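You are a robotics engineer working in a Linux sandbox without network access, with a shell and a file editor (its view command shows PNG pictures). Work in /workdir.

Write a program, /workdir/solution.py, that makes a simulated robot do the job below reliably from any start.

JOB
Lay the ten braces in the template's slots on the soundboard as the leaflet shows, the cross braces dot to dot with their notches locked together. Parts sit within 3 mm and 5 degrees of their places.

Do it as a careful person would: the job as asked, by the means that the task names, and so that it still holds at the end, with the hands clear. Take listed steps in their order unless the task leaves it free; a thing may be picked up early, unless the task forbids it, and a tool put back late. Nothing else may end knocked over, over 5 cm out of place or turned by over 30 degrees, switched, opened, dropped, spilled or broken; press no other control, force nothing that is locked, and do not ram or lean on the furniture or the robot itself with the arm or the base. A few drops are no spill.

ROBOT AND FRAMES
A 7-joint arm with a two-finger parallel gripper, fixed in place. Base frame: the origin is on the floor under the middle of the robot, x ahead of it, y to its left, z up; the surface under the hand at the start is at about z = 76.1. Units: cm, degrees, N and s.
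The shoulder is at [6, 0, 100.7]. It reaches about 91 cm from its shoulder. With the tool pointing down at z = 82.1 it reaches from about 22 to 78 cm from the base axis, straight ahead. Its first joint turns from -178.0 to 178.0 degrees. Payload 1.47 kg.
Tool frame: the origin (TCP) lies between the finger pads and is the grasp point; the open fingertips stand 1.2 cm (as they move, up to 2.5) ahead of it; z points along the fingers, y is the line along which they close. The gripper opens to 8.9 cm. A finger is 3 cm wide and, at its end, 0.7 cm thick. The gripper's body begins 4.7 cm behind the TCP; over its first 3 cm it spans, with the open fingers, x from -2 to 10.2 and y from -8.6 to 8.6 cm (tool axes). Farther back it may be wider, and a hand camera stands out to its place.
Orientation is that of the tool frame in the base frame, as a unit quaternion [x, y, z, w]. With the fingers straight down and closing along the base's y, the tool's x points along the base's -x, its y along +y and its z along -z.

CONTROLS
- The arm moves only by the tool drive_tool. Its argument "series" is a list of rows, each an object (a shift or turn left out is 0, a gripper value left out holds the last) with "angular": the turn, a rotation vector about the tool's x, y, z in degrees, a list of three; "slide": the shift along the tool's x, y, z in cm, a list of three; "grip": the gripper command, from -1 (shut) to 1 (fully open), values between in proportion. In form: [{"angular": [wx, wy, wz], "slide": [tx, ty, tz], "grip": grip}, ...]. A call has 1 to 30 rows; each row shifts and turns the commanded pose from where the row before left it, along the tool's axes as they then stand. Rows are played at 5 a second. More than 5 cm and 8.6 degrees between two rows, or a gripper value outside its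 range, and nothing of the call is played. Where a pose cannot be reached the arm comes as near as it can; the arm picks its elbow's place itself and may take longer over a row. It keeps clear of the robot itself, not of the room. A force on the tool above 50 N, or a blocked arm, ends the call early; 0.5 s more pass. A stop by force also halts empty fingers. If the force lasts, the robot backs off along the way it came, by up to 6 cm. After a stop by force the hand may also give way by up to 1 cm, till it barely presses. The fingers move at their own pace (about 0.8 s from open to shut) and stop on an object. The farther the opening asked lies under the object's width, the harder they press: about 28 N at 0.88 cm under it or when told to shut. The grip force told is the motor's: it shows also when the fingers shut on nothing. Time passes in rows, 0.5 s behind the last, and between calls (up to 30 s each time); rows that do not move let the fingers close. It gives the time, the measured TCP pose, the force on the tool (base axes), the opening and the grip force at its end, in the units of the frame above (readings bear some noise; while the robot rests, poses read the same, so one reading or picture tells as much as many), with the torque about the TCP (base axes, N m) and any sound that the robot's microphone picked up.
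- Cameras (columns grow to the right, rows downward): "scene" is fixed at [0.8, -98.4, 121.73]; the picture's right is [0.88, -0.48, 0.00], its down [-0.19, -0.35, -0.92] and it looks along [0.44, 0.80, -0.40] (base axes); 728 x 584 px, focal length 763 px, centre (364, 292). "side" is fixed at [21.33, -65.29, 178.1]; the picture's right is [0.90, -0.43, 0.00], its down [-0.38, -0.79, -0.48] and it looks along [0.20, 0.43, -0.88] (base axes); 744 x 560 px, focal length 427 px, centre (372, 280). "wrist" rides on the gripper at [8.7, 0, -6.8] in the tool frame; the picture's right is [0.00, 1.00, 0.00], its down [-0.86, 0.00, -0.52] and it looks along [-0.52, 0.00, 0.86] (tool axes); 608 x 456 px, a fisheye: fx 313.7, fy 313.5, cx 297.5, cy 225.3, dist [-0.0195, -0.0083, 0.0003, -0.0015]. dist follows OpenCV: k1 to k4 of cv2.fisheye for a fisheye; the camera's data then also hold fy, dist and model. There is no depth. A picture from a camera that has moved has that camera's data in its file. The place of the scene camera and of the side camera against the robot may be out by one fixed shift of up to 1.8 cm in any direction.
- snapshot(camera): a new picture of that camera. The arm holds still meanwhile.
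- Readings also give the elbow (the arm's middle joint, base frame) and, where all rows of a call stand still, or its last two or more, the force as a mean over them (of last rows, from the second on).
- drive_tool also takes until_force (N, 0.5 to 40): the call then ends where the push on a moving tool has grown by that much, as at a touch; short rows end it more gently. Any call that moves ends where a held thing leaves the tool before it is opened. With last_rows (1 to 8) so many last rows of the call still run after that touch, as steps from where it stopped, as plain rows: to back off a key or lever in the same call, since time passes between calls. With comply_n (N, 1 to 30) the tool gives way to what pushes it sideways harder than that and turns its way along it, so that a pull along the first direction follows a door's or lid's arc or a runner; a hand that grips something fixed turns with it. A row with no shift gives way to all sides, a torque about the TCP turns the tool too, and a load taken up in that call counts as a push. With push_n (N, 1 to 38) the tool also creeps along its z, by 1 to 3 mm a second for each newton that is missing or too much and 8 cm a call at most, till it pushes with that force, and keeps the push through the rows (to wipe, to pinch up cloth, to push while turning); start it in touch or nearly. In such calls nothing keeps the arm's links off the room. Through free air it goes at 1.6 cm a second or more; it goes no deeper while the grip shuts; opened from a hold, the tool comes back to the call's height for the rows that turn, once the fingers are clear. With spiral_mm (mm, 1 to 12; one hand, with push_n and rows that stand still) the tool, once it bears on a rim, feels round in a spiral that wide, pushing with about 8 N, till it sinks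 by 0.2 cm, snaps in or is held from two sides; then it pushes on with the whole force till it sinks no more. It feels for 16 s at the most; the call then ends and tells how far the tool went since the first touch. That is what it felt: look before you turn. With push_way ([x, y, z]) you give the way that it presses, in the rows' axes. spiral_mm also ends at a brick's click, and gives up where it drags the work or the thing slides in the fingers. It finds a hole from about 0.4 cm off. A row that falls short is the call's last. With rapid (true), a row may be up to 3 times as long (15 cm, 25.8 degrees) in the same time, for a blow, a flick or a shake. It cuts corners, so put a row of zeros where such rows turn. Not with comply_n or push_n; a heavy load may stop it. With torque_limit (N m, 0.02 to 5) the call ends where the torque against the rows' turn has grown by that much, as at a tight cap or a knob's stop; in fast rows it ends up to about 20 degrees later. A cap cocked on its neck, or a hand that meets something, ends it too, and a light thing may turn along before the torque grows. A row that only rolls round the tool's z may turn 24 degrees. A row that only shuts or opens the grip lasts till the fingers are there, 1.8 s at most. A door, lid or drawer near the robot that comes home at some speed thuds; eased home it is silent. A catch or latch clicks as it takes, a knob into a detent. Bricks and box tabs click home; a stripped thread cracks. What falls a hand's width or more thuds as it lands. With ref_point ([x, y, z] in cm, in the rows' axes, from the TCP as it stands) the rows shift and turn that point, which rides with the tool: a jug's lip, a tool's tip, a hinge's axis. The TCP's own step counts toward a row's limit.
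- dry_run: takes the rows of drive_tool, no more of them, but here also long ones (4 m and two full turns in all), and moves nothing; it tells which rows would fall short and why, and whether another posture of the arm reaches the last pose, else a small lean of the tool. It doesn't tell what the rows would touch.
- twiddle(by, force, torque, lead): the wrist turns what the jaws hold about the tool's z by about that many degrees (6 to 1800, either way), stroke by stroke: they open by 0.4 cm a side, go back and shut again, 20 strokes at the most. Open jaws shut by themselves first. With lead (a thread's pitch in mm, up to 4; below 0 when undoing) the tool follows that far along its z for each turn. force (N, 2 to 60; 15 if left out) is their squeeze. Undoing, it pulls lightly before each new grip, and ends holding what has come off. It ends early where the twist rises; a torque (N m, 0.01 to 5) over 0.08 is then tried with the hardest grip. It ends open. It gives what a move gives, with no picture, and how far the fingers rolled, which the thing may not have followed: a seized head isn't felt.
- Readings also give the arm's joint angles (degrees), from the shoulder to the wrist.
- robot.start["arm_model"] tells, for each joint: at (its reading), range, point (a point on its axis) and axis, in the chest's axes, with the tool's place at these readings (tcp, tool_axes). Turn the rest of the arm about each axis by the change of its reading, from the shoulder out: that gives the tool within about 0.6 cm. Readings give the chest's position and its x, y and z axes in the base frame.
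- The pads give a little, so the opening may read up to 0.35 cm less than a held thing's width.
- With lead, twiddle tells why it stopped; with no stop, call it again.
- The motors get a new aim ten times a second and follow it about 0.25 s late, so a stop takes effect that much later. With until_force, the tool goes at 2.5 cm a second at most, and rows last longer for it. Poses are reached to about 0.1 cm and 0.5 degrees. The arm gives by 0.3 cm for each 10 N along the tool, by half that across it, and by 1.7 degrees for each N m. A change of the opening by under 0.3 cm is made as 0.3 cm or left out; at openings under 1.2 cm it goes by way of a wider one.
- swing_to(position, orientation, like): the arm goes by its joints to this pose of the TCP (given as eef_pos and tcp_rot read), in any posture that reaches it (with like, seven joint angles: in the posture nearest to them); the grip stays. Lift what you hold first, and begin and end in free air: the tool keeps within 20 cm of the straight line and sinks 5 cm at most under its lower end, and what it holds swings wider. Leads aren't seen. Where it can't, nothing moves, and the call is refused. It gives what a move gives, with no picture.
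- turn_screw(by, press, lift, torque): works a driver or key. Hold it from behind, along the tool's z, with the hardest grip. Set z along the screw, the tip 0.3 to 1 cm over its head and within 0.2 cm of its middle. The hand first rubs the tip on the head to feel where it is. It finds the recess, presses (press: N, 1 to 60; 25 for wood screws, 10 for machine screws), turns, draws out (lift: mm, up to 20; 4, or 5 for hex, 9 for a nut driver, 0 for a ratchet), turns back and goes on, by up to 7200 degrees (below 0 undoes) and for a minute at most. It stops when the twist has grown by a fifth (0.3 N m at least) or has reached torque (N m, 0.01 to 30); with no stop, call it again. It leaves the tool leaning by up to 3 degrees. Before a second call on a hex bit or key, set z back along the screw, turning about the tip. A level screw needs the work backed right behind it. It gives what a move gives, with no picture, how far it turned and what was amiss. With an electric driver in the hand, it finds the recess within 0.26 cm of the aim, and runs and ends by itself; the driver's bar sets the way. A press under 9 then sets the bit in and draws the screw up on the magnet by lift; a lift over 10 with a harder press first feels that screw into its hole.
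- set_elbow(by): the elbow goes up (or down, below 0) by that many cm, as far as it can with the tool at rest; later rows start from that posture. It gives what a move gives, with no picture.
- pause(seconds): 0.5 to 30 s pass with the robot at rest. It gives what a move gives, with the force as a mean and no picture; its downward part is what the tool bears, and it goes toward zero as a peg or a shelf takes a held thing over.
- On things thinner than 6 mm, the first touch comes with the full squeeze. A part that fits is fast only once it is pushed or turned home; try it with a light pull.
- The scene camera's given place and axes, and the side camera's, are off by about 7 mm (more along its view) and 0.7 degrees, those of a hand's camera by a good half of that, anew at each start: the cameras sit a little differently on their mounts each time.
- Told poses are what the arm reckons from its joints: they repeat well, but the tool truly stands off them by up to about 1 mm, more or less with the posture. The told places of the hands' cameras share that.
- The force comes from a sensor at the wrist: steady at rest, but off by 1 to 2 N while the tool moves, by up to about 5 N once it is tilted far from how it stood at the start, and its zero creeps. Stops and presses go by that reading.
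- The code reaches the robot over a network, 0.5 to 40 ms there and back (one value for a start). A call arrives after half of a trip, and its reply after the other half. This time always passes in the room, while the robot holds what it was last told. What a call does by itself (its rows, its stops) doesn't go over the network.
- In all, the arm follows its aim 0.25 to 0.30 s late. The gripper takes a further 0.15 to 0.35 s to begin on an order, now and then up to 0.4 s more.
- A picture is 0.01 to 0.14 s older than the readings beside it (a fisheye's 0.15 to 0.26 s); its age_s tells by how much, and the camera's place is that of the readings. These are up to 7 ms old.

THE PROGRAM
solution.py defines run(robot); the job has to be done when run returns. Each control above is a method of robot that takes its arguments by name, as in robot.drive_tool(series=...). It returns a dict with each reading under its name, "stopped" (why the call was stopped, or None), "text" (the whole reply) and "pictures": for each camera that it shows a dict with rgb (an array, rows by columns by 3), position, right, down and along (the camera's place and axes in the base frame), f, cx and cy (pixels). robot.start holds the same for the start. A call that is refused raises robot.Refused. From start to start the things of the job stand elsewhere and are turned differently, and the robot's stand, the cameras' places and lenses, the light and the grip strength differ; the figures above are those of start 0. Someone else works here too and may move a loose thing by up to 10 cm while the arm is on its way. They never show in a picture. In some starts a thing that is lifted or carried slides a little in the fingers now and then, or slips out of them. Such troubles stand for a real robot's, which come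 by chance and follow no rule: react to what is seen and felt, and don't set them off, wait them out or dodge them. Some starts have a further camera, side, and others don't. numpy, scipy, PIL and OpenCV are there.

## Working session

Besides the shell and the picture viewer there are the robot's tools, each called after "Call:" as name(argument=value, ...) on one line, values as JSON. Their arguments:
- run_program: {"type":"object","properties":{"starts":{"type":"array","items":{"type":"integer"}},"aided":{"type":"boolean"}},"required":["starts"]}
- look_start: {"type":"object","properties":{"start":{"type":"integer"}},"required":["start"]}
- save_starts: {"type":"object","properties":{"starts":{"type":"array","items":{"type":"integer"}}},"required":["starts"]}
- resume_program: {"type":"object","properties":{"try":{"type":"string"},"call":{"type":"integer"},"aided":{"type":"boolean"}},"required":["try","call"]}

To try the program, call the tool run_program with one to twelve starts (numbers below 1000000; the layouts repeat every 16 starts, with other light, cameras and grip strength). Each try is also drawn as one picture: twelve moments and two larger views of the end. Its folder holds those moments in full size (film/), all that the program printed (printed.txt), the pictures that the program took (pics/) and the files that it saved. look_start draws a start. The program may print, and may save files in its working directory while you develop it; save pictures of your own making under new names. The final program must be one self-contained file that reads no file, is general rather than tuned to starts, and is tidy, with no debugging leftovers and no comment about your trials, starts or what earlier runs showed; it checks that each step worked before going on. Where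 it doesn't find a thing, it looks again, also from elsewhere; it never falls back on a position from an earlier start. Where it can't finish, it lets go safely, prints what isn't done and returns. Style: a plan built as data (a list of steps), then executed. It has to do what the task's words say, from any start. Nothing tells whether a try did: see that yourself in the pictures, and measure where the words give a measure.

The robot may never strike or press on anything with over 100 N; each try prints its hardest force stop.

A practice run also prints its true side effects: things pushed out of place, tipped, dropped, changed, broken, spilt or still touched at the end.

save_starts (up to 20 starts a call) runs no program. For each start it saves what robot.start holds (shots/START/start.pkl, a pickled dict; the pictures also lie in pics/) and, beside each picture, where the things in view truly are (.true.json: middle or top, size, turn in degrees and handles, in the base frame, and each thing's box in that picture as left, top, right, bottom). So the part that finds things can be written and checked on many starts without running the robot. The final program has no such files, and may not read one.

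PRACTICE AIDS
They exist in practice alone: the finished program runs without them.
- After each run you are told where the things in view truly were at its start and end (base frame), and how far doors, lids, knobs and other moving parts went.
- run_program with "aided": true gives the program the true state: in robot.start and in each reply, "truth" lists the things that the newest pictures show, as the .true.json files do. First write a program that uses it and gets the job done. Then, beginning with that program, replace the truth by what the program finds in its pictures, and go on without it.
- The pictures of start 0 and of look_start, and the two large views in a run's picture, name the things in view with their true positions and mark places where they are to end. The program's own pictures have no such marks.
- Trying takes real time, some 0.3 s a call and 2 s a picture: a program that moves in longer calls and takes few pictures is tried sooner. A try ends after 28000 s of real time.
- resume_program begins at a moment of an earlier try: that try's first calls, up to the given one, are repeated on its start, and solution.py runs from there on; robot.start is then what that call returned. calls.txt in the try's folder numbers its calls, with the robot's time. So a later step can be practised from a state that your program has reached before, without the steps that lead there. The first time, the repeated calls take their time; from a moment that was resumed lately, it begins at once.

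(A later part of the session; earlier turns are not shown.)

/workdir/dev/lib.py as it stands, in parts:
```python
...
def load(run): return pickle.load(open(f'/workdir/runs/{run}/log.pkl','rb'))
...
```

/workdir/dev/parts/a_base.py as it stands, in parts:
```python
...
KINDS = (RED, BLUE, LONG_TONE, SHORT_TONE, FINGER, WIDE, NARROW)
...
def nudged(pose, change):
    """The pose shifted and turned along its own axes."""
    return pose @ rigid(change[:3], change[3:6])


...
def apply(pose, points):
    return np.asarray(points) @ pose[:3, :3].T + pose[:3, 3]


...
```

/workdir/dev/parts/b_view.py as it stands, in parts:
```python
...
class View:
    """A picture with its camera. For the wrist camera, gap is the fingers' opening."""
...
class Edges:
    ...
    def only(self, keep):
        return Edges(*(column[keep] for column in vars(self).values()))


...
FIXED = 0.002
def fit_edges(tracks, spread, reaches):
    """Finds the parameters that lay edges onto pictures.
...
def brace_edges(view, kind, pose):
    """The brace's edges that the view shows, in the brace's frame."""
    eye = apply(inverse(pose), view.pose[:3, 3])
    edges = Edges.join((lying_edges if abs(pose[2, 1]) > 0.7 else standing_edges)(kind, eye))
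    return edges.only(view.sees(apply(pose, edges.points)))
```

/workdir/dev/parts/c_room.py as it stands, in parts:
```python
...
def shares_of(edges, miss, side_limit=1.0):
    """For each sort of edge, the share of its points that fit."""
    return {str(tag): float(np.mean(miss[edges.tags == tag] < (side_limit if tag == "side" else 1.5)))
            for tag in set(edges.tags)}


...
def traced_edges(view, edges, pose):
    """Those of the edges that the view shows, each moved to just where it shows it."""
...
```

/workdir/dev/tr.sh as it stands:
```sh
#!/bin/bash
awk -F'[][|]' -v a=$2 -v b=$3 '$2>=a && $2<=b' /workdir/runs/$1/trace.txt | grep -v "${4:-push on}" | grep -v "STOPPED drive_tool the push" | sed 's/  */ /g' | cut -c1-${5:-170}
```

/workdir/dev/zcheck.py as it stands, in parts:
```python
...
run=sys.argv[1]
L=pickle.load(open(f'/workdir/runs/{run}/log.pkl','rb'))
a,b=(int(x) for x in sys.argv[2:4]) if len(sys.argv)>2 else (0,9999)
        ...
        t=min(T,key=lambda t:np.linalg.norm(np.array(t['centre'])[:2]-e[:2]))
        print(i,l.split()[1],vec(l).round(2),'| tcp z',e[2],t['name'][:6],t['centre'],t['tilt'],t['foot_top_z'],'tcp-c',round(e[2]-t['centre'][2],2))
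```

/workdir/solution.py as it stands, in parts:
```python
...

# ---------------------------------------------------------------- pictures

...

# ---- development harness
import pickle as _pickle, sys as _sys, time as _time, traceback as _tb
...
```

```bash
cd /workdir; cat dev/parts/c_room.py
```

```text
# ---------------------------------------------------------------- finding things

GREEN = 0.08
SIGHT_HEIGHT = 1.1


def ground_grid(middle, reach, cell, z):
    span = np.arange(-reach, reach + cell / 2, cell)
    x, y = np.meshgrid(middle[0] + span, middle[1] + span)
    return np.stack([x, y, np.full_like(x, z)], -1)


def best_place(grid, maps, pattern, reach, turns):
    """Where and how turned a pattern best matches maps of the grid; gives (score, pose)."""
    local = ground_grid((0, 0), reach, grid[0, 1, 0] - grid[0, 0, 0], 0)
    best = (-np.inf, None)
    for turn in turns:
        kernels = pattern(apply(level(0, 0, 0, -turn), local))
        score = sum(cv2.filter2D(values.astype(np.float32), -1, kernel.astype(np.float32),
                                 borderType=cv2.BORDER_CONSTANT) for values, kernel in zip(maps, kernels))
        cell = np.unravel_index(np.argmax(score), score.shape)
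        if score[cell] > best[0]:
            best = (score[cell], level(*grid[cell], turn))
    return best


def contrast(inside, outside):
    return inside / inside.sum() - outside / outside.sum()


def rough_board(views):
    """The board's pose to about a centimetre, or None."""
    grid = ground_grid((0, 0), 85, 0.5, USUAL_TOP - 0.3)
    solid, warm, count = np.zeros((3, *grid.shape[:2]))
    for view in views:
        seen = view.sees(grid)
        red, _, blue = np.moveaxis(view.sample(cv2.GaussianBlur(view.rgb, (0, 0), 1.0), grid), -1, 0)
        solid += seen * np.where(view.sample(view.greenness(), grid) > GREEN, -0.5, 0.5)
        warm += seen * np.clip(3 * (red - blue) / (red + blue + 10), 0, 1)
        count += seen

    def pattern(points):
        out = beyond_outline(points)
        hole = np.hypot(points[..., 0] - HOLE[0], points[..., 1]) < HOLE[2]
        dark = (out < -0.5) & ~hole
        return (contrast(out < SOUNDBOARD_RIM, (out > BASE_RIM) & (out < BASE_RIM + 2.5)),
                contrast((out > 0) & (out < SOUNDBOARD_RIM), dark) + 0.5 * contrast(hole, dark))

    maps = [solid / np.maximum(count, 1), warm / np.maximum(count, 1)]
    _, pose = best_place(grid, maps, pattern, 28, range(0, 360, 6))
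    score, pose = best_place(grid, maps, pattern, 28, heading(pose) + np.arange(-4, 5))
    return raised(pose, 0.3) if score > 0.7 else None


def fit_board(views, board, mount_error):
    """The board's pose and the wrist camera's mounting error that explain all views together.

    Also gives the share of the template's edges that were found in the worst view.
    """
    def track(index, view):
        def place(values):
            camera = nudged(nudged(view.told, mount_error + values[4:10]), values[10 + 6 * index:16 + 6 * index])
            return view.pose @ inverse(camera) @ board @ level(*values[:4])
        return view, visible_template(view, board), place

    tracks = [track(index, view) for index, view in enumerate(views)]
    slack = [0.03] * 3 + [0.06] * 3
    values, miss = fit_edges(tracks, [2, 2, 1, 4] + [0.5] * 6 + slack * len(views), (14, 9, 5, 3, 2, 1.5))
    shares = np.split(miss < 1, np.cumsum([len(edges.points) for _, edges, _ in tracks])[:-1])
    return board @ level(*values[:4]), mount_error + values[4:10], min(share.mean() for share in shares)


@dataclass
class Room:
    """The table, the walls round it and the leaflet, whose frame has y pointing backward."""
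    table: np.ndarray
    half_size: np.ndarray
    open_side: int
    leaflet: np.ndarray = None

    def edge_distances(self, points):
        local = apply(inverse(self.table), points)[..., :2]
        return np.concatenate([self.half_size - local, self.half_size + local], -1)

    def room_around(self, points):
        """How far points are from the walls and the leaflet."""
        room = np.delete(self.edge_distances(points), self.open_side, -1).min(-1)
        if self.leaflet is None:
            return room
        x, y, z = np.moveaxis(apply(inverse(self.leaflet), points), -1, 0)
        cos, sin = direction(LEAFLET_LEAN)
        beside = np.abs(x) - LEAFLET_WIDTH / 2
        before = np.maximum(z * sin - y * cos, z - LEAFLET_HEIGHT)
        outside = np.hypot(np.maximum(beside, 0), np.maximum(before, 0))
        return np.minimum(room, outside + np.minimum(np.maximum(beside, before), 0))

    def behind_leaflet(self, eye, points):
        if self.leaflet is None:
            return np.zeros(points.shape[:-1], bool)
        eye, points = apply(inverse(self.leaflet), eye), apply(inverse(self.leaflet), points)
        hidden = np.zeros(points.shape[:-1], bool)
        for z in np.linspace(0, LEAFLET_HEIGHT, 14):
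            at = ray_at(eye, points, z)
            front = z * np.tan(np.radians(LEAFLET_LEAN)) - 1
            hidden |= ((z < eye[2]) & (np.abs(at[..., 0]) < LEAFLET_WIDTH / 2 + 1 + 0.08 * z)
                       & (at[..., 1] > front) & (at[..., 1] < LEAFLET_DEPTH + 1))
        return hidden


def map_room(views, board):
    """Finds the table by its green, and the leaflet as the patch on it where no green is seen."""
    z = board[2, 3] - BOARD_HEIGHT
    grid = ground_grid(board[:2, 3], 90, 0.4, z)
    green, seen = np.zeros((2, *grid.shape[:2]), bool)
    for view in views:
        visible = view.sees(grid) & (unit(view.pose[:3, 3] - grid)[..., 2] > 0.35)
        green |= visible & (view.sample(view.greenness(), grid) > GREEN)
        seen |= visible
    green = cv2.morphologyEx(green.astype(np.uint8), cv2.MORPH_OPEN, np.ones((3, 3))) > 0
    on_board = beyond_outline(apply(inverse(board), grid)) < BASE_RIM + 0.5
    _, labels = cv2.connectedComponents((green | on_board).astype(np.uint8))
    table_top = labels == labels[len(labels) // 2, len(labels) // 2]
    middle, size, turn = cv2.minAreaRect(grid[table_top & green][:, :2].astype(np.float32))
    room = Room(level(*middle, z, turn), np.array(size) / 2, 0)
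    room.open_side = int(np.argmin(room.edge_distances(np.zeros(3))))

    def pattern(points):
        x, y = np.abs(points[..., 0]) - LEAFLET_WIDTH / 2, points[..., 1]
        inside = (x < 0) & (y > 0) & (y < 6)
        return [contrast(inside & (y < 2), (x < 0) & (y < 0) & (y > -2))
                + contrast(inside & (x > -2), (x > 0) & (x < 2) & (y > 0) & (y < 6)),
                inside / inside.sum()]

    known = seen & ~on_board & (room.edge_distances(grid).min(-1) > 1)
    covered = np.where(green, -0.5, 0.5) * known
    facing = np.degrees(np.arctan2(board[1, 3], board[0, 3])) - 90
    _, pose = best_place(grid, [covered, covered], pattern, 24, facing + np.arange(-75, 76, 5))
    score, pose = best_place(grid, [covered, covered], pattern, 24, heading(pose) + np.arange(-3, 4))
    room.leaflet = pose if score > 1.2 else None
    return room


@dataclass(eq=False)
class Sighting:
    """A loose brace as a picture from eye showed it; cut tells that part of it may have been hidden."""
    pose: np.ndarray
    length: float
    dot: str = ""
    cut: bool = False
    on_board: bool = False
    eye: np.ndarray = None
    quality: float = 1.0
    looked_at: bool = False
    kind: Kind = None
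    tries: int = 0

    def line(self, count=2, share=1.0):
        """Points along the brace, at the height at which it was sighted."""
        return apply(self.pose, np.outer(np.linspace(-share, share, count), (self.length / 2, 0, 0)) + (0, 0, SIGHT_HEIGHT))

    def distance(self, points):
        local = apply(inverse(self.pose), points)
        return np.hypot(np.maximum(np.abs(local[..., 0]) - self.length / 2, 0), local[..., 1])

    def overlaps(self, other, within):
        return min(self.distance(other.line(3, 0.6)).max(), other.distance(self.line(3, 0.6)).max()) < within

    def misfit(self, kind):
        """How badly this fits the kind of brace; under 1 it is worth a try."""
        if self.kind not in (None, kind) or self.dot not in ("", kind.dot) or self.cut and not self.looked_at:
            return np.inf
        missing = kind.length - self.length
        if self.cut:
            return 0.7 + max(0.5 * missing / kind.length, -0.2 * missing)
        return abs(missing) / (1.2 + 0.04 * kind.length) + 0.3 * (self.dot != kind.dot)


def ray_at(eye, points, z):
    """Where the lines of sight to the points pass the height z."""
    return points + (eye - points) * ((z - points[..., 2]) / (eye[2] - points[..., 2]))[..., None]


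def backdrops(view, points, board, room, seated):
    """Which points the view shows against the bare table, against the bare board, and against its dark template."""
    eye, to_board = view.pose[:3, 3], inverse(board)
    visible = view.sees(points) & (unit(eye - points)[..., 2] > 0.6) & ~room.behind_leaflet(eye, points)
    table = visible.copy()
    for height in (0, 1, 2):
        at = ray_at(eye, points, room.table[2, 3] + height)
        table &= (beyond_outline(apply(to_board, at)) > BASE_RIM + 0.4) & (room.edge_distances(at).min(-1) > 1.2)
    on_board = visible & (beyond_outline(apply(to_board, ray_at(eye, points, board[2, 3] - 0.8))) < BASE_RIM - 0.4)
    at = ray_at(eye, points, board[2, 3])
    for kind, pose in seated:
        on_board[on_board] = ~hidden_by(view, at[on_board], kind, pose, 0.3)
    local = apply(to_board, at)
    x, y = local[..., 0], np.abs(local[..., 1])
    (near, narrow), (far, wide) = BRIDGE_PLATE[:2]
    plate = (x > near - 0.3) & (x < far + 0.3) & (y < np.interp(x, (near, far), (narrow, wide)) + 0.45)
    hole = np.hypot(x - HOLE[0], y) < HOLE[2] + 0.3
    return table, on_board, on_board & (beyond_outline(local) < -0.3) & ~hole & ~plate


def strips(grid, mask, clear):
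    """Splits a mask into straight strips, which may run on through places that are not clear.

    Gives the ends of each, its cells, and whether it ends at such a place.
    """
    cell, left = grid[0, 1, 0] - grid[0, 0, 0], mask.copy()
    while True:
        count, labels, sizes, _ = cv2.connectedComponentsWithStats(left.astype(np.uint8))
        if count < 2 or sizes[1:, 4].max() * cell ** 2 < 0.9:
            return
        blob = labels == 1 + np.argmax(sizes[1:, 4])
        points = grid[blob][:, :2]
        if np.linalg.eigvalsh(np.cov(points.T))[0] > 0.5:
            across = points @ direction(np.arange(0, 180, 2))
            votes = [np.convolve(np.bincount(((row - row.min()) / 0.2).astype(int), minlength=9), np.bartlett(9), "same")
                     for row in across.T]
            best = int(np.argmax([row.max() for row in votes]))
            points = points[np.abs(across[:, best] - across[:, best].min() - 0.2 * np.argmax(votes[best]) - 0.1) < 1]
        axis = np.linalg.eigh(np.cov(points.T))[1][:, 1]
        frame = level(*points.mean(0), grid[0, 0, 2], np.degrees(np.arctan2(axis[1], axis[0])))
        along, across, _ = np.moveaxis(apply(inverse(frame), grid), -1, 0)
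        band = np.abs(across) < 1.1
        hidden = np.sort(along[~clear & (np.abs(across) < 0.45)])
        wood = np.sort(along[mask & band])
        breaks = [k for k in np.nonzero(np.diff(wood) > 0.7)[0]
                  if wood[k + 1] - wood[k] > 10
                  or np.diff(np.r_[wood[k], hidden[(hidden > wood[k]) & (hidden < wood[k + 1])], wood[k + 1]]).max() > 0.7]
        runs = np.split(wood, np.array(breaks, int) + 1)
        first, last = max(runs, key=lambda run: np.sum(blob & band & (along >= run[0]) & (along <= run[-1])))[[0, -1]]
        cells = mask & band & (along >= first) & (along <= last)
        cut = any(np.any(np.abs(hidden - end) < 0.5) for end in (first, last))
        if last - first > 1.5 and np.sum(cells & left) > 0.5 * np.sum(cells):
            yield apply(frame, [(first, 0, 0), (last, 0, 0)]), cells, cut
        left &= ~((np.abs(across) < 1.5) & (along > first - 0.5) & (along < last + 0.5))


def brace_colours(view, grid, table, board, template):
    """Which cells of the grid have the colour of a brace, and which that of either dot."""
    red, green, blue = np.moveaxis(view.sample(cv2.GaussianBlur(view.rgb, (0, 0), 0.6), grid), -1, 0)

    def light_on(plain):
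        plain = plain.astype(np.float32)
        return cv2.blur(green * plain, (61, 61)) / (cv2.blur(plain, (61, 61)) + 1e-4)

    light = light_on(table & (view.sample(view.greenness(), grid) > GREEN))
    dots = {"red": table & (red > 1.6 * green + 10), "blue": table & (blue > 1.15 * np.maximum(red, green) + 10)}
    wood = table & (red > 0.95 * green) & (red > 1.12 * blue) & (red > 1.05 * light) | dots["red"] | dots["blue"]
    if template.sum() > 200:
        warm = red > 1.15 * np.median(red[template] / (blue[template] + 1)) * blue
        paleness = green / (red + 1) / np.median(green[template] / (red[template] + 1))
        brightness = green / (light_on(template & ~warm) + 1)
        on_wood = board & warm & (paleness > 0.965) & (brightness > 2.2)
        wood |= template & warm & (paleness > 0.8) & (brightness > 1.35)
        wood |= cv2.morphologyEx(on_wood.astype(np.uint8), cv2.MORPH_OPEN, np.ones((3, 3))) > 0
    return wood, dots


def sight_braces(view, board, room, seated):
    """The loose braces that a view shows on the table and on the board."""
    eye, z = view.pose[:3, 3], room.table[2, 3]
    reach = 1.3 * (eye[2] - z)
    grid = ground_grid(eye, reach, reach / 300, z + SIGHT_HEIGHT)
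    over_table, over_board, over_template = backdrops(view, grid, board, room, seated)
    wood, dots = brace_colours(view, grid, over_table, over_board, over_template)
    sightings = []
    for ends, cells, cut in strips(grid, wood, over_table | over_board):
        on_board = bool(np.sum(cells & over_board) > 0.05 * np.sum(cells))
        dot = next((name for name, spot in dots.items() if np.sum(spot & cells) > 2), "")
        if dot and (grid[dots[dot] & cells].mean(0) - ends.mean(0)) @ (ends[1] - ends[0]) < 0:
            ends = ends[::-1]
        if on_board:
            ends = ray_at(eye, ends, board[2, 3] + SIGHT_HEIGHT)
        middle, span = ends.mean(0) - (0, 0, SIGHT_HEIGHT), ends[1] - ends[0]
        quality = (eye[2] - z) / np.linalg.norm(eye - middle) ** 2 * (0.1 if cut else 1)
        sightings.append(Sighting(level(*middle, np.degrees(np.arctan2(span[1], span[0]))), np.linalg.norm(span),
                                  dot, cut, on_board, eye, quality))
    return sightings


def triangulated(first, second):
    """The ends of a brace that was sighted from two sides."""
    start, end = second.line()
    normal = np.cross(start - second.eye, end - second.eye)
    rays = first.line() - first.eye
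    return first.eye + rays * ((second.eye - first.eye) @ normal / (rays @ normal))[:, None]


def shares_of(edges, miss, side_limit=1.0):
    """For each sort of edge, the share of its points that fit."""
    return {str(tag): float(np.mean(miss[edges.tags == tag] < (side_limit if tag == "side" else 1.5)))
            for tag in set(edges.tags)}


def fit_brace(view, kind, pose, spread, reaches):
    """Refines a brace's pose; also gives, for each sort of edge in view, the share that fits."""
    for stage in (reaches[:-1], reaches[-1:]):
        edges = brace_edges(view, kind, pose)
        if np.sum(edges.tags == "side") < 8:
            return pose, {"side": 0.0}
        change, miss = fit_edges([(view, edges, lambda values, start=pose: nudged(start, values))], spread, stage)
        pose = nudged(pose, change)
    return pose, shares_of(edges, miss, 1.0 if pose[2, 2] > 0.7 else 1.5)


def guesses_at(sighting, kind):
    """How a brace of this kind may lie or stand where it was sighted."""
    slack = (kind.length - sighting.length) / 2
    places = [sighting.pose @ rigid((shift, 0, 0)) for shift in ((slack, -slack) if slack > 0.4 else (0,))]
    return ([place @ toppling(kind, way) for place in places for way in (1, -1)]
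            + [place @ level(0, 0, 0, turn) for turn in ((0, 180) if kind.dot else (0,)) for place in places])


def fit_on_table(view, kind, guess, within):
    """Shifts and turns a standing or lying brace on the table, by about so many cm, till it fits the view."""
    spread = (within, within, FIXED, FIXED, FIXED, 5 * within)
    if guess[2, 2] < 0.7:
        spread = (within, FIXED, within, FIXED, 5 * within, FIXED)
    pose, shares = fit_brace(view, kind, guess, spread, (12, 7, 4, 2, 2))
    if guess[2, 2] > 0.7 or shares.get("taper", 0) > 0.3: trace("  identify", kind.name, guess[2, 2] > 0.7, pose[:3, 3], round(heading(pose), 2), shares)  # DEV
    return pose, shares


def identify(view, kind, sighting):
    """The pose of the sighted brace if it is of this kind and stands or lies on the table, else None."""
    for guess in guesses_at(sighting, kind):
        pose, shares = fit_on_table(view, kind, guess, 1.0)
        shape_fits = shares.get("dot", 1) if guess[2, 2] > 0.7 else shares.get("taper", 0)
        if shares["side"] > 0.7 and shape_fits > 0.55:
            edges = brace_edges(view, kind, pose)
            found = find_edges(view, edges.moved(pose), 4)[0]
            ends = [max(shares[tag], found[edges.tags == tag].mean()) > 0.5 for tag in ("front", "back") if tag in shares]
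            if all(ends) and (ends or "dot" in shares):
                return pose
    return None


def traced_edges(view, edges, pose):
    """Those of the edges that the view shows, each moved to just where it shows it."""
    found, at, across = find_edges(view, edges.moved(pose), 2.5)
    here, outward = (np.sum((view.pixels(apply(pose, edges.points + step * edges.normals)) - at) * across, 1)
                     for step in (0, 0.01))
    return replace(edges, points=edges.points + (0.01 * here / (here - outward))[:, None] * edges.normals).only(found)
```

```bash
cd /workdir; cat > dev/replay.py <<'E'
"""replay a run's own solution.py on its log; dump held measurements"""
import sys,pickle,os,glob,numpy as np
def replay(run,hook):
    L=pickle.load(open(f'/workdir/runs/{run}/log.pkl','rb'))
    src=open(f'/workdir/runs/{run}/solution.py').read().split('# ---- development harness')[0]
    import types
    m=types.ModuleType('sol'); sys.modules['sol']=m; G=m.__dict__
    exec(compile(src,'sol','exec'),G); G['trace']=lambda *a:None; G['print']=lambda *a:None
    class R:
        start=L[0][2]; i=0
        class Refused(Exception): pass
        def __getattr__(s,n):
            def call(**k):
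                R.i+=1
                assert L[R.i][0]==n,(R.i,n,L[R.i][0])
                if isinstance(L[R.i][2],str): raise R.Refused(L[R.i][2])
                return L[R.i][2]
            return call
    hook(G,R,L)
    G['run'](R())
if __name__=='__main__':
    out=[]
    for run in sys.argv[2:]:
        def hook(G,R,L):
            J=G['Job']; nm,mh=J.note_marks,J.measure_held
            st={}
            def tr(i,name):
                T=[t for t in L[i][2].get('truth',[]) if t['name'].startswith(name[:4])]
                j=i
                while not isinstance(L[j][2],dict) or 'eef_pos' not in L[j][2]: j-=1
                e=np.array(L[j][2]['eef_pos'])
                if not T: return None
                t=min(T,key=lambda t:np.linalg.norm(np.array(t['centre'])[:2]-e[:2])); return e[2]-t['centre'][2],t['foot_top_z'][1]-t['foot_top_z'][0],t['tilt']
            def note(s,view):
                before=s.in_hand.copy(); nm(s,view)
                st['c']=dict(run=run,i=R.i,kind=s.held.name,before=before,in_hand=s.in_hand.copy(),me=s.mount_error,gap=view.gap,pic=L[R.i][2]['pictures']['wrist'],truth=tr(R.i,s.held.name),looks=[]); out.append(st['c'])
            def meas(s,view):
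                st['c']['looks'].append((R.i,L[R.i][2]['pictures']['wrist'],tr(R.i,s.held.name)))
                return mh(s,view)
            J.note_marks,J.measure_held=note,meas
        try: replay(run,hook)
        except Exception as e: print(run,repr(e))
    for c in out: c['looks']=c['looks'][:2]
    pickle.dump(out,open(sys.argv[1],'wb')); print(len(out))
E
(python3 dev/replay.py /tmp/h1.pkl 024_start{16,17,18,19} &  python3 dev/replay.py /tmp/h2.pkl 024_start{20,21,22,23}; wait)
```

```text
38
45
```

```bash
cd /workdir; cat > /tmp/t1.py <<'E'
exec(open('/workdir/dev/lib.py').read())
H=pickle.load(open('/tmp/h1.pkl','rb'))+pickle.load(open('/tmp/h2.pkl','rb'))
KN={k.name:k for k in KINDS}
for c in H:
    kind=KN[c['kind']]; v=View(c['pic'],c['gap'],c['me'])
    pose=v.tool@c['before']; e=brace_edges(v,kind,pose); e=e.only(apply(c['before'],e.points)[:,0]>1.5)
    marks=traced_edges(v,e,v.tool@c['in_hand'])
    for i,pic,t in c['looks'][:1]:
        w=View(pic,c['gap'],c['me']); p=w.tool@c['in_hand']
        ch,miss=fit_edges([(w,marks,lambda x:nudged(p,x))],(0.04,0.02,0.3,FIXED,1.5,0.1),(7,4,2,2))
        print(c['run'][-2:],i,c['kind'][:6].ljust(6),'true dz %.2f tiltspan %.1f'%(c['truth'][0]-t[0],t[1]-c['truth'][1]) if t and c['truth'] else None,ch[[0,1,2,4,5]].round(2),{k:round(x,1) for k,x in sorted(shares_of(marks,miss).items()) if x<0.9})
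E
python3 /tmp/t1.py | sed 's/  */ /g' | sort -s -k3,3
```

```text
16 75 blue-d true dz 0.03 tiltspan 0.1 [-0. 0.01 0.01 0.11 -0.03] {}
17 77 blue-d true dz 0.02 tiltspan 0.0 [ 0.01 0.02 -0.01 -0.22 -0.11] {}
18 71 blue-d true dz 0.03 tiltspan 0.1 [-0.01 0. -0.07 0.05 0.04] {}
19 69 blue-d true dz -0.02 tiltspan 0.0 [0. 0.02 0.01 0.03 0.01] {}
20 69 blue-d true dz -0.27 tiltspan 0.0 [ 0.01 0.02 -0.2 -0.18 0.03] {}
20 118 blue-d true dz 0.05 tiltspan 0.1 [ 0.01 0. -0.12 -0.6 -0.06] {}
20 166 blue-d true dz 0.02 tiltspan 0.2 [ 0.01 0. -0.11 -0.49 -0. ] {}
20 219 blue-d true dz 0.05 tiltspan 0.0 [ 0.01 0. -0.12 -0.56 -0.02] {}
20 271 blue-d true dz 0.11 tiltspan 0.1 [ 0.01 0. -0.13 -0.65 0.06] {}
20 319 blue-d true dz -0.01 tiltspan 0.1 [ 0. 0. -0.08 -0.33 0.05] {}
21 65 blue-d true dz -0.03 tiltspan 0.1 [ 0. 0.01 0.05 0.11 -0.08] {}
22 70 blue-d true dz 0.03 tiltspan 0.1 [ 0. -0. -0.05 -0.17 -0.02] {}
23 65 blue-d true dz -0.27 tiltspan 0.0 [-0. -0.01 -0.34 -0.31 0.03] {}
16 165 finger true dz 0.01 tiltspan 0.0 [ 0.01 -0.01 0.03 0.18 -0.01] {}
16 192 finger true dz 0.03 tiltspan -0.1 [ 0.04 0.01 0. -0.91 0.01] {}
16 215 finger true dz -0.02 tiltspan 0.0 [-0.02 -0.02 -0.07 -0.85 -0.01] {}
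16 240 finger true dz 0.03 tiltspan 0.0 [ 0.03 0. -0.36 0.92 0. ] {}
17 152 finger true dz 0.03 tiltspan -0.1 [ 0.02 -0. -0. -0.46 0. ] {}
17 176 finger true dz 0.00 tiltspan 0.0 [ 0.01 -0.03 -0.04 -0.84 -0.02] {}
17 200 finger true dz 0.05 tiltspan -0.1 [ 0. -0. -0.03 -0.59 0. ] {}
17 224 finger true dz 0.03 tiltspan 0.0 [ 0.06 -0.01 0.13 -0.24 -0. ] {'side': 0.9}
18 145 finger true dz -0.03 tiltspan 0.0 [-0.02 -0.01 -0.06 -0.47 -0.01] {'side': 0.6}
18 171 finger true dz -0.02 tiltspan 0.0 [-0.03 -0.01 -0.09 -0.53 -0.01] {}
18 195 finger true dz -0.05 tiltspan -0.1 [0.03 0.01 0.06 0.22 0. ] {}
18 220 finger true dz -0.04 tiltspan -0.0 [ 0.01 -0. -0.02 -0.54 0. ] {}
18 245 finger true dz -0.05 tiltspan 0.0 [-0. -0. -0.03 -0.42 -0.01] {}
19 147 finger true dz -0.27 tiltspan -0.0 [-0.03 -0. 0.11 -0.46 -0.01] {'front': 0.0}
19 173 finger true dz 0.00 tiltspan 0.0 [ 0. -0. -0.08 -1.53 -0.01] {}
19 197 finger true dz -0.03 tiltspan 0.0 [-0. -0.01 -0.03 -0.47 -0. ] {}
19 227 finger true dz -0.20 tiltspan 0.1 [-0.05 0.01 -0.02 -0.72 0. ] {'front': 0.0}
19 253 finger true dz -0.08 tiltspan -0.1 [ 0. -0. -0.06 -1.05 -0. ] {}
19 316 finger true dz -0.02 tiltspan 0.0 [-0. -0.01 -0.02 -0.27 -0. ] {}
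21 149 finger true dz -0.02 tiltspan 0.0 [ 0.01 -0.02 0.01 -0.13 -0.01] {}
21 173 finger true dz -0.02 tiltspan 0.0 [ 0.02 -0. -0.06 -1.37 -0.01] {}
21 203 finger true dz -0.08 tiltspan -0.1 [ 0.03 -0.02 0.03 -0.34 -0.01] {}
21 227 finger true dz 0.01 tiltspan -0.1 [ 0.01 -0.01 -0.06 -1.21 -0.02] {}
22 146 finger true dz -0.06 tiltspan -0.0 [ 0. -0. 0.02 0.03 -0. ] {}
22 170 finger true dz -0.02 tiltspan 0.0 [ 0.01 0. -0.01 -0.39 0.01] {}
22 194 finger true dz 0.02 tiltspan -0.1 [ 0. 0. -0.06 -1.06 0.01] {}
22 218 finger true dz -0.02 tiltspan -0.0 [ 0.03 -0.01 -0.03 -1.07 -0.01] {}
23 156 finger true dz -0.08 tiltspan -0.1 [ 0.02 -0. 0.02 -0.3 -0. ] {}
23 180 finger true dz 0.02 tiltspan 0.0 [ 0.03 -0. -0.06 -1.71 0. ] {}
23 204 finger true dz -0.21 tiltspan 0.0 [-0. -0.02 -0.19 0.58 -0.03] {}
23 246 finger true dz -0.24 tiltspan 0.1 [ 0.02 -0. -0.16 -0.08 -0. ] {}
23 271 finger true dz -0.05 tiltspan -0.0 [ 0.03 -0.01 -0.35 0.96 -0. ] {'foot': 0.0}
16 102 long t true dz 0.02 tiltspan 0.0 [ 0.01 -0.01 -0.09 0.32 -0.01] {}
17 103 long t true dz 0.08 tiltspan 0.0 [ 0.02 -0.01 0.06 -0.63 -0.04] {}
18 94 long t true dz 0.01 tiltspan -0.1 [-0.01 0.01 0.07 0.27 -0.04] {}
19 93 long t true dz -0.15 tiltspan 0.0 [ 0.01 0. 0.13 -0.31 -0.06] {}
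21 88 long t true dz -0.03 tiltspan 0.0 [-0. -0. 0.04 0.01 0.02] {}
22 94 long t true dz 0.03 tiltspan 0.0 [ 0.01 -0. -0.17 -0.36 0.05] {}
23 102 long t true dz 0.06 tiltspan 0.0 [ 0. 0.01 0.01 -0.07 -0.01] {}
16 287 narrow true dz -0.06 tiltspan 0.0 [-0.03 -0.01 -0.1 -0.12 -0.01] {}
17 286 narrow true dz 0.00 tiltspan 0.0 [ 0.01 -0.01 -0.01 -0.26 0.01] {}
18 296 narrow true dz 0.03 tiltspan 0.0 [ 0.01 -0. -0. -0.29 -0.03] {}
19 402 narrow true dz 0.00 tiltspan 0.0 [ 0.01 0. 0.04 0.25 -0.03] {}
21 275 narrow true dz -0.09 tiltspan 0.0 [ 0.03 -0. 0.02 -0.11 -0.02] {}
22 270 narrow true dz -0.07 tiltspan 0.0 [ 0.03 -0. -0.01 -0.64 0.06] {}
23 332 narrow true dz -0.04 tiltspan 0.0 [ 0.02 0. 0.04 -0.18 0.03] {}
16 43 red-do true dz 0.00 tiltspan 0.1 [-0. -0. 0. 0.05 -0.04] {}
17 47 red-do true dz 0.02 tiltspan 0.1 [ 0.02 0. 0.05 -0.26 -0.09] {}
18 41 red-do true dz 0.04 tiltspan 0.1 [-0.02 -0.02 -0.18 -0.01 0.05] {}
19 39 red-do true dz 0.00 tiltspan 0.1 [ 0.01 -0. -0.01 -0.21 -0.04] {}
20 39 red-do true dz 0.02 tiltspan 0.0 [ 0. -0. -0.01 -0.02 -0.05] {}
21 42 red-do true dz -0.00 tiltspan -0.2 [-0.02 -0.01 -0.05 0.37 0.08] {}
22 39 red-do true dz 0.03 tiltspan 0.1 [ 0.02 -0. -0. -0.42 -0.11] {}
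23 39 red-do true dz -0.06 tiltspan 0.0 [-0. -0. 0.01 0.11 -0.02] {}
16 139 short true dz 0.10 tiltspan 0.0 [ 0.02 0. 0.1 -0.1 0.01] {}
17 129 short true dz 0.06 tiltspan 0.0 [-0.01 -0.01 0.06 -0.93 -0. ] {}
18 122 short true dz 0.04 tiltspan 0.1 [-0.02 -0.01 0.04 1.12 -0.08] {}
19 123 short true dz -0.00 tiltspan 0.0 [0.01 0. 0.12 0.19 0.1 ] {}
21 126 short true dz -0.02 tiltspan -0.1 [-0.04 -0.01 -0.08 -0.14 -0.02] {}
22 122 short true dz 0.11 tiltspan 0.0 [-0.01 -0. 0.07 0.15 -0. ] {}
23 132 short true dz 0.01 tiltspan 0.1 [ 0. 0.01 0.08 0.42 -0.08] {}
16 264 wide t true dz -0.02 tiltspan 0.1 [-0. 0. 0.01 -0.1 0.07] {}
17 247 wide t true dz -0.07 tiltspan 0.1 [ 0. -0. 0.07 0.6 -0.07] {}
18 271 wide t true dz -0.07 tiltspan 0.1 [-0.01 0. 0.08 0.57 0.03] {}
19 340 wide t true dz -0.11 tiltspan 0.0 [0.01 0. 0.04 0.19 0.11] {}
21 252 wide t true dz -0.04 tiltspan 0.0 [0. 0. 0.03 0.21 0. ] {}
22 243 wide t true dz -0.05 tiltspan -0.1 [ 0.04 -0.01 0.03 0.97 -0.02] {}
23 295 wide t true dz -0.32 tiltspan 0.5 [ 0.02 0. -0.19 -0.79 -0.13] {}
```

```bash
cd /workdir; grep -h -E "seated" runs/024_start*/trace.txt | sed 's/  */ /g' | awk '{gsub(/[\[\]]/," "); if ($4>0.1||$4<-0.1||$3>0.2||$3<-0.2) print}' ; dev/tr.sh 024_start16 96 116; python3 - <<'E'
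import pickle
L=pickle.load(open('/workdir/runs/024_start23/log.pkl','rb'))
for i in (158,208,209,301,302): print(i,L[i][2]['stopped'],[ (k,v) for k,v in L[i][2].items() if k not in ('text','truth','pictures','stopped','time_s','eef_pos','tcp_rot','joint angles','elbow','chest position','chest axes','finger_gap','finger_force') and 'allow' not in k])
E
```

```text
 295|78  seated  -0.086 0.137 0.008 -0. -0. 0.387  {back:1.00 front:1.00 side:1.00}
 410|104  seated   0.064 0.166 0.01 -0. 0. 0.146  {back:1.00 front:1.00 side:1.00}
 280|74  seated   0.051 0.156 -0.001 0. -0. 0.06   {back:1.00 foot:0.00 front:1.00 side:1.00}
 276|73  seated  -0.085 0.138 0.001 0. -0. -0.312  {back:1.00 front:1.00 side:1.00}
[99|29] board seen [-0.026 -0.038 0.034 0.082 -0.133 -0.037] 267 0.88
[102|30] same [ 0. -0.003 -0. 0. 0. -0. ] {front:1.00 side:1.00}
[102|30] board seen [-0.027 -0.041 0.029 0.083 -0.128 -0.025] 457 0.88
[102|30] hover error [ 0.057 -0.011 0.927 -0.224 -0.129 0.276]
[103|30] DOWN long tone bar 0 [ 0.084 -0.06 0.322 -0.133 -0.092 0.21 ] [-0.5, -0.1, 0.3]
[104|30] spiral [ 0.053 -0.085 -0.049 -0.122 0.605 -2.127] [-2.1, 10.1, 4.7]
[108|31] board seen [-0.027 -0.03 0.017 0.011 -0.028 -0.017] 244 0.89
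[108|31] seated [ 0.032 -0.044 0.005 -0. 0. -0.086] {back:0.40 front:1.00 side:0.81}
[108|31] ===== short tone bar 176.4
[108|31] grasp 0.58 True [ 0. 0. -3.22 0. 0. 0. ] [ 0. 9.42 -179.753] [-26.294 65.48 0. 48.846 -4.234 61.015 -49.806]
[112|32] identify short tone bar True [ 71.04 -33.74 73.865] -154.55 {back:1.00 front:1.00 side:1.00}
[112|32] grasp 0.58 True [ 0. 0. -3.22 0. 0. 0. ] [ 0. 9.42 -179.753] [-26.246 66.467 0. 47.032 -4.202 61.841 -49.86 ]
[115|33] identify short tone bar True [ 71.026 -33.762 73.866] -154.54 {back:1.00 front:0.00 side:1.00}
158 stopped in row 2: it sank and bears again, or is held from two sides; the commanded pose is now the measured one [('ft_force', [-0.1, 0.7, 1.1]), ('mean force', [-0.09, -0.06, 4.98]), ('wrist_torque', [0.03, 0.05, 0.01]), ('the tool went since the first touch', [-0.16, -0.07, -0.44]), ('stopped in row 2', 'it sank and bears again, or is held from two sides; the commanded pose is now the measured one')]
208 None [('ft_force', [-0.2, 1.2, 5.7]), ('mean force', [-0.01, 0.26, 4.99]), ('wrist_torque', [0.03, 0.03, 0.0]), ('the tool went since the first touch', [0.04, -0.08, -0.02])]
209 stopped in row 2: it sank and bears again, or is held from two sides; the commanded pose is now the measured one [('ft_force', [0.2, 0.1, 0.6]), ('mean force', [-0.01, 1.14, 5.21]), ('wrist_torque', [-0.02, 0.05, 0.02]), ('the tool went since the first touch', [-0.17, 0.15, 0.01]), ('stopped in row 2', 'it sank and bears again, or is held from two sides; the commanded pose is now the measured one')]
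301 None [('ft_force', [1.7, 0.4, 5.5]), ('mean force', [0.91, -0.05, 4.75]), ('wrist_torque', [0.03, -0.04, 0.3]), ('the tool went since the first touch', [-0.15, -0.05, -0.11])]
302 None [('ft_force', [-4.5, -1.9, 6.5]), ('mean force', [0.44, 0.23, 4.68]), ('wrist_torque', [-0.08, 0.07, 0.87]), ('the tool went since the first touch', [0.08, -0.02, -0.05])]
```

```bash
cd /workdir; python3 - <<'E'
import pickle,glob
L=pickle.load(open('/workdir/runs/024_start16/log.pkl','rb'))
for i in list(range(102,110))+[len(L)-3,len(L)-2]:
    r=L[i][2]
    print(i,L[i][0],{k:v for k,v in L[i][1].items() if k!='series'},r.get('eef_pos'),r.get('finger_gap'),r.get('ft_force'),r.get('wrist_torque'),[ (t['centre'],t['yaw'],t['tilt'],t['foot_top_z']) for t in r.get('truth',[]) if t['name'].startswith('long')])
for d in sorted(glob.glob('/workdir/runs/02[0-4]_start*'))+sorted(glob.glob('/workdir/runs/01[5-9]_start*')):
    try: L=pickle.load(open(d+'/log.pkl','rb'))
    except Exception: continue
    T=[x[2]['truth'] for x in L if isinstance(x[2],dict) and x[2].get('truth')]
    if T: print(d[-11:],[(t['name'][:6],t['tilt']) for t in T[-1] if 'brace' in t['name']+'brace'*('bar' in t['name']) and t.get('tilt',0)>0])
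E
```

```text
102 snapshot {'camera': 'wrist'} None None None None [([42.2, 8.1, 77.8], 21.0, 0, [77.1, 78.6])]
103 drive_tool {'until_force': 3.0} [42.19, 8.13, 79.52] 0.64 [-0.5, -0.1, 0.3] [-0.02, 0.04, -0.02] [([42.2, 8.1, 77.1], 21.0, 0, [76.4, 77.9])]
104 drive_tool {'push_n': 5, 'spiral_mm': 2, 'push_way': [0.0005101384535014391, 0.0026854026687514673, 0.9999962641786545]} [42.21, 8.11, 79.15] 0.76 [-2.1, 10.1, 4.7] [0.26, 0.1, 0.86] [([42.2, 8.1, 76.8], 21.0, 1, [76.1, 77.5])]
105 drive_tool {} [42.18, 8.14, 79.14] 1.4 [0.2, 0.1, 0.1] [0.0, 0.04, 0.0] [([42.2, 8.1, 76.8], 21.0, 0, [76.1, 77.5])]
106 drive_tool {} [42.35, 7.53, 80.76] 1.4 [0.1, 0.0, -0.1] [0.01, 0.03, 0.0] [([42.2, 8.0, 76.9], 21.0, 18, [76.1, 77.6])]
107 drive_tool {} [42.4, 7.53, 84.04] 1.4 [0.3, 0.0, 0.0] [0.01, 0.06, 0.0] [([42.2, 8.0, 76.9], 21.0, 18, [76.1, 77.6])]
108 snapshot {'camera': 'wrist'} None None None None [([42.2, 8.0, 76.9], 21.0, 18, [76.1, 77.6])]
109 swing_to {'position': [70.25840204170575, -32.510555134392995, 87.05069574727098], 'orientation': [0.9741685924209715, 0.2196739112831801, 0.011515108758043735, 0.051052213589451376], 'like': [-25.688514306829394, 56.52341753421487, 0.0, 48.678949952306255, -3.988616660543304, 70.15632481290365, -49.90049826659788]} [70.31, -32.46, 86.99] 1.4 [0.2, -0.1, 0.1] [0.01, 0.05, 0.0] [([42.2, 8.0, 76.9], 21.0, 18, [76.1, 77.6])]
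306 swing_to {'position': [39.563590877672624, -5.833492559657145, 97.59999902657665], 'orientation': [-0.571313274677468, 0.8140484888276298, -0.06004744356391116, -0.08555994703247112], 'like': [-2.586231511755611, -22.8650718102272, 0.0, 137.8057674346693, -12.26317945703796, 69.10876592814985, 112.07977232592464]} [39.57, -5.85, 97.58] 8.88 [0.0, -0.2, 0.2] [0.04, 0.01, 0.0] [([42.2, 8.0, 76.9], 21.0, 18, [76.1, 77.6])]
307 pause {'seconds': 0.5} [39.57, -5.84, 97.58] 8.88 [0.1, -0.2, 0.1] [0.04, 0.02, 0.01] [([42.2, 8.0, 76.9], 21.0, 18, [76.1, 77.6])]
/022_start1 []
022_start15 [('wide t', 90)]
/023_start1 [('finger', 73)]
023_start15 [('blue-d', 90), ('short ', 90)]
024_start16 [('long t', 18)]
024_start17 []
024_start18 []
024_start19 []
024_start20 [('red-do', 60)]
024_start21 []
024_start22 []
024_start23 []
015_start10 []
015_start11 []
015_start12 []
015_start13 []
015_start14 [('finger', 90)]
/015_start7 []
/015_start8 []
/015_start9 []
/016_start0 []
/017_start0 [('red-do', 41), ('blue-d', 39)]
/017_start1 []
017_start12 []
017_start15 []
/017_start3 []
/017_start4 []
/017_start5 []
/017_start6 []
```

```bash
cd /workdir; python3 - <<'E'
import pickle,glob,numpy as np
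from scipy.spatial.transform import Rotation as R
np.set_printoptions(suppress=True,precision=2,linewidth=200)
L=pickle.load(open('/workdir/runs/024_start16/log.pkl','rb'))
for i in range(103,108):
    r=L[i][2]; print(i,str(L[i][1])[:200]); print(r['text'][:700]); print()
# lateral drift during the back-off after each spiral
for d in sorted(glob.glob('/workdir/runs/024_start*')):
    L=pickle.load(open(d+'/log.pkl','rb')); out=[]
    for i,(n,k,r) in enumerate(L[:-3]):
        if 'spiral_mm' in k and 'grip' in L[i+1][1].get('series',[{}])[0]:
            q=R.from_quat(r['tcp_rot']).inv(); p=[np.array(L[j][2]['eef_pos']) for j in (i,i+1,i+2)]
            out.append(f"{'S' if r['stopped'] else '-'} F{np.hypot(*r['ft_force'][:2]):.0f} {q.apply(p[1]-p[0])[:2]}{q.apply(p[2]-p[1])[:2]}")
    print(d[-7:],*out,sep='\n   ')
E
```

```text
103 {'series': [{'slide': [5.0288806782816664e-05, 0.00026472361573048886, 0.09857837331124131], 'angular': [1.9401955381698303e-17, -1.23013051610197e-18, -1.6581386336451942e-16]}, {'slide': [5.02888067
time_s: 154.5
eef_pos: [42.19, 8.13, 79.52]
tcp_rot: [0.983, 0.183, 0.001, 0.001]
ft_force: [-0.5, -0.1, 0.3]
wrist_torque: [-0.02, 0.04, -0.02]
finger_gap: 0.64
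finger_force: 28.3
joint angles: [25.0, 0.7, -12.3, 149.3, 0.1, 30.0, -8.4]
elbow: [11.38, 1.3, 129.89]
joints allow a turn about the tool's z of: [180.0, -160.0]
chest position: [0.0, 0.01, 100.71]
chest axes: [[1.0, 0.0, 0.0], [0.0, 1.0, 0.0], [0.0, 0.0, 1.0]]
stopped in row 11: the force on the tool changed by as much as was asked; the commanded pose now lies on the row's line, as far along as the tool got

104 {'series': [{}, {}], 'push_n': 5, 'spiral_mm': 2, 'push_way': [0.0005101384535014391, 0.0026854026687514673, 0.9999962641786545]}
time_s: 171.8
eef_pos: [42.21, 8.11, 79.15]
tcp_rot: [0.987, 0.163, -0.005, 0.002]
ft_force: [-2.1, 10.1, 4.7]
mean force: [0.01, -1.16, 4.8]
wrist_torque: [0.26, 0.1, 0.86]
finger_gap: 0.76
finger_force: 27.3
joint angles: [23.9, 1.7, -11.2, 148.7, 0.3, 30.2, -6.3]
elbow: [11.89, 1.5, 129.78]
joints allow a turn about the tool's z of: [180.0, -170.0]
the tool went since the first touch: [-0.01, -0.02, -0.02]
chest position: [-0.01, 0.03, 100.71]
chest axes: [[1.0, 0.0, 0.0001], [0.0, 1.0, -0.0002], [-0.0001, 0.0002, 1.0]]

105 {'series': [{'grip': -0.6936936936936937}]}
time_s: 173.3
eef_pos: [42.18, 8.14, 79.14]
tcp_rot: [0.987, 0.163, -0.006, 0.003]
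ft_force: [0.2, 0.1, 0.1]
mean force: [0.32, 0.02, 0.23]
wrist_torque: [0.0, 0.04, 0.0]
finger_gap: 1.4
finger_force: 0.1
joint angles: [24.0, 1.6, -11.2, 148.8, 0.1, 30.3, -6.1]
elbow: [11.89, 1.5, 129.78]
joints allow a turn about the tool's z of: [180.0, -170.0]
chest position: [0.0, 0.01, 100.71]
chest axes: [[1.0, 0.0, 0.0], [0.0, 1.0, 0.0], [0.0, 0.0, 1.0]]

106 {'series': [{'slide': [7.105427357601002e-15, 0.0, -0.44999999999998863], 'angular': [1.473519080075712e-17, -3.251203826568877e-17, 1.5905385918861726e-15]}, {'slide': [7.105427357601002e-15, 1.77635
time_s: 175.1
eef_pos: [42.35, 7.53, 80.76]
tcp_rot: [0.988, 0.151, -0.008, 0.006]
ft_force: [0.1, 0.0, -0.1]
mean force: [0.09, 0.05, -0.06]
wrist_torque: [0.01, 0.03, 0.0]
finger_gap: 1.4
finger_force: 0.0
joint angles: [23.5, -1.0, -11.6, 147.9, -1.6, 33.9, -4.2]
elbow: [10.71, 0.89, 130.11]
joints allow a turn about the tool's z of: [180.0, -170.0]
chest position: [0.0, 0.01, 100.71]
chest axes: [[1.0, 0.0, 0.0], [0.0, 1.0, 0.0], [0.0, 0.0, 1.0]]

107 {'series': [{'slide': [-7.105427357601002e-15, 8.881784197001252e-16, -1.6000000000000085], 'angular': [-3.928605991815187e-17, -8.653508686682617e-17, 1.733442349406232e-15]}, {'slide': [-1.421085471
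time_s: 176.4
eef_pos: [42.4, 7.53, 84.04]
tcp_rot: [0.989, 0.15, -0.006, 0.006]
ft_force: [0.3, 0.0, 0.0]
mean force: [-0.03, -0.13, 0.33]
wrist_torque: [0.01, 0.06, 0.0]
finger_gap: 1.4
finger_force: 0.1
joint angles: [23.2, -6.0, -11.3, 146.6, -2.9, 40.2, -3.2]
elbow: [8.3, -0.09, 130.39]
joints allow a turn about the tool's z of: [180.0, -170.0]
chest position: [0.0, 0.01, 100.71]
chest axes: [[1.0, 0.0, 0.0], [0.0, 1.0, 0.0], [0.0, 0.0, 1.0]]

start16
   - F10 [-0.02 -0.04][-0.05  0.64]
   S F1 [-0.01  0.01][0.04 0.05]
   S F1 [0. 0.][-0.01  0.01]
   - F1 [-0.03  0.01][-0.09  0.05]
   S F0 [-0.01  0.  ][ 0.01 -0.07]
   S F0 [-0.    0.01][ 0.06 -0.04]
start17
   - F9 [-0.01 -0.02][0.46 0.31]
   S F1 [-0.01  0.01][ 0.01 -0.  ]
   S F1 [-0.01 -0.  ][0.01 0.06]
   - F5 [ 0.   -0.02][-0.25  0.32]
start18
   S F0 [-0.01  0.01][0.   0.03]
   S F0 [-0.01  0.01][ 0.05 -0.01]
   S F1 [-0.01  0.  ][ 0.02 -0.02]
   S F1 [-0.01  0.  ][0.11 0.02]
   - F5 [0.02 0.03][-0.04  0.16]
start19
   S F1 [-0.01  0.02][ 0.04 -0.01]
   S F1 [-0.01 -0.  ][-0.   -0.03]
   S F1 [0.01 0.  ][-0.07 -0.  ]
   - F2 [-0.01  0.01][-0.13  0.01]
   - F3 [-0.01 -0.01][-0.29  0.03]
   S F1 [0. 0.][-0.02  0.01]
start20
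start21
   S F1 [0. 0.][ 0.02 -0.02]
   S F1 [0. 0.][-0.02  0.05]
   S F0 [-0.01  0.  ][0.01 0.03]
start22
   - F5 [-0.01  0.  ][-0.2   0.32]
   - F2 [-0.01  0.  ][-0.06 -0.21]
   S F0 [ 0.03 -0.01][ 0.03 -0.01]
   S F0 [-0.01  0.  ][ 0.03 -0.02]
   S F1 [ 0.   -0.01][ 0.05 -0.03]
   S F0 [-0.01  0.  ][0.06 0.03]
   - F3 [-0.01  0.  ][-0.24 -0.06]
start23
   - F3 [ 0.03 -0.  ][0.11 0.22]
   - F4 [-0.01  0.02][ 0.01 -0.22]
   S F1 [0. 0.][0.02 0.07]
   S F1 [-0.01  0.01][-0.01 -0.05]
   - F4 [-0.02 -0.  ][-0.14  0.34]
   S F1 [0. 0.][ 0.02 -0.05]
   S F1 [-0. -0.][-0.06  0.03]
```

```bash
cd /workdir; cat > solution.py <<'E'
import numpy as np
def show(tag,r): print(tag,r["eef_pos"],r["tcp_rot"],r["ft_force"],r["wrist_torque"],r["finger_gap"],r["stopped"],r["time_s"],[(t['centre'],t['tilt']) for t in r.get('truth',[]) if t['name'].startswith('long')])
def run(robot):
    show("start",robot.start)
    show("comply",robot.drive_tool(series=[{}]*6,comply_n=1))
    show("open",robot.drive_tool(series=[{"grip":-0.69}]))
    show("up",robot.drive_tool(series=[{"slide":[0,0,-0.45]}]*4+[{},{}]))
E
```

```text
(no output)
```

Call:
resume_program(try="024_start16", call=104, aided=true)

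```text
start 16: the program ran to its end; ended at 177 s after 3 calls; force stops 0; side effects: none; picture: runs/025_start16/film.png
truly, at the start (base frame, cm): red-dotted cross brace middle [46.1, 29.1, 74.8], turned -7.0 degrees; blue-dotted cross brace middle [37.8, 22.1, 74.8], turned 10.0 degrees; long tone bar middle [45.5, 45.5, 74.7], turned 54.0 degrees; short tone bar middle [57.5, -46.6, 74.7], turned -170.0 degrees; wide transverse brace middle [35.1, -35.6, 74.8], turned -7.0 degrees; narrow transverse brace middle [70.9, -33.5, 74.7], turned 26.0 degrees; finger brace middle [40.3, -56.9, 74.7], turned 50.0 degrees; finger brace middle [25.9, -41.3, 74.7], turned 145.0 degrees; finger brace middle [39.9, -50.9, 74.7], turned 95.0 degrees; finger brace middle [30.3, -30.3, 74.7], turned -36.0 degrees
truly, at the end (base frame, cm): red-dotted cross brace middle [39.3, -4.3, 76.9], turned -45.0 degrees; blue-dotted cross brace middle [43.8, -4.2, 76.9], turned -135.0 degrees; long tone bar middle [42.2, 7.9, 76.9], turned 21.0 degrees; short tone bar middle [57.5, -46.6, 74.7], turned -170.0 degrees; wide transverse brace middle [35.1, -35.6, 74.8], turned -7.0 degrees; narrow transverse brace middle [70.9, -33.5, 74.7], turned 26.0 degrees; finger brace middle [40.3, -56.9, 74.7], turned 50.0 degrees; finger brace middle [25.9, -41.3, 74.7], turned 145.0 degrees; finger brace middle [39.9, -50.9, 74.7], turned 95.0 degrees; finger brace middle [30.3, -30.3, 74.7], turned -36.0 degrees; leaflet middle [75.8, 1.8, 87.3], turned -77.0 degrees
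start [42.2, 8.1, 79.15] [0.987, 0.163, -0.005, 0.002] [-2.1, 10.1, 4.7] [0.26, 0.1, 0.86] 0.76 None 171.8 [([42.2, 8.1, 76.8], 1)]
comply [42.2, 8.06, 79.15] [0.986, 0.169, -0.005, 0.002] [-2.2, 9.9, 4.8] [0.3, 0.04, 0.81] 0.72 None 173.5 [([42.2, 8.1, 76.8], 1)]
open [42.21, 8.06, 79.12] [0.986, 0.169, -0.005, 0.002] [0.3, 0.1, 0.2] [-0.01, 0.05, 0.0] 1.4 None 174.9 [([42.1, 8.1, 76.8], 0)]
up [42.39, 7.5, 80.83] [0.989, 0.149, -0.004, 0.008] [0.2, 0.0, -0.1] [0.01, 0.04, 0.0] 1.4 None 176.6 [([42.2, 7.9, 76.9], 31)]
```

```bash
cd /workdir; cat > solution.py <<'E'
import numpy as np
def show(tag,r):
    print(tag,r["eef_pos"],r["tcp_rot"],r["ft_force"],r["wrist_torque"],r["finger_gap"],r["stopped"],r["time_s"],r["joint angles"],[(t['centre'],t['tilt']) for t in r.get('truth',[]) if t['name'].startswith('long')]); return r
def run(robot):
    r=show("start",robot.start)
    show("swing",robot.swing_to(position=r["eef_pos"],orientation=r["tcp_rot"],like=r["joint angles"]))
    show("open",robot.drive_tool(series=[{"grip":-0.69}]))
    show("up",robot.drive_tool(series=[{"slide":[0,0,-0.45]}]*4+[{},{}]))
E
```

```text
(no output)
```

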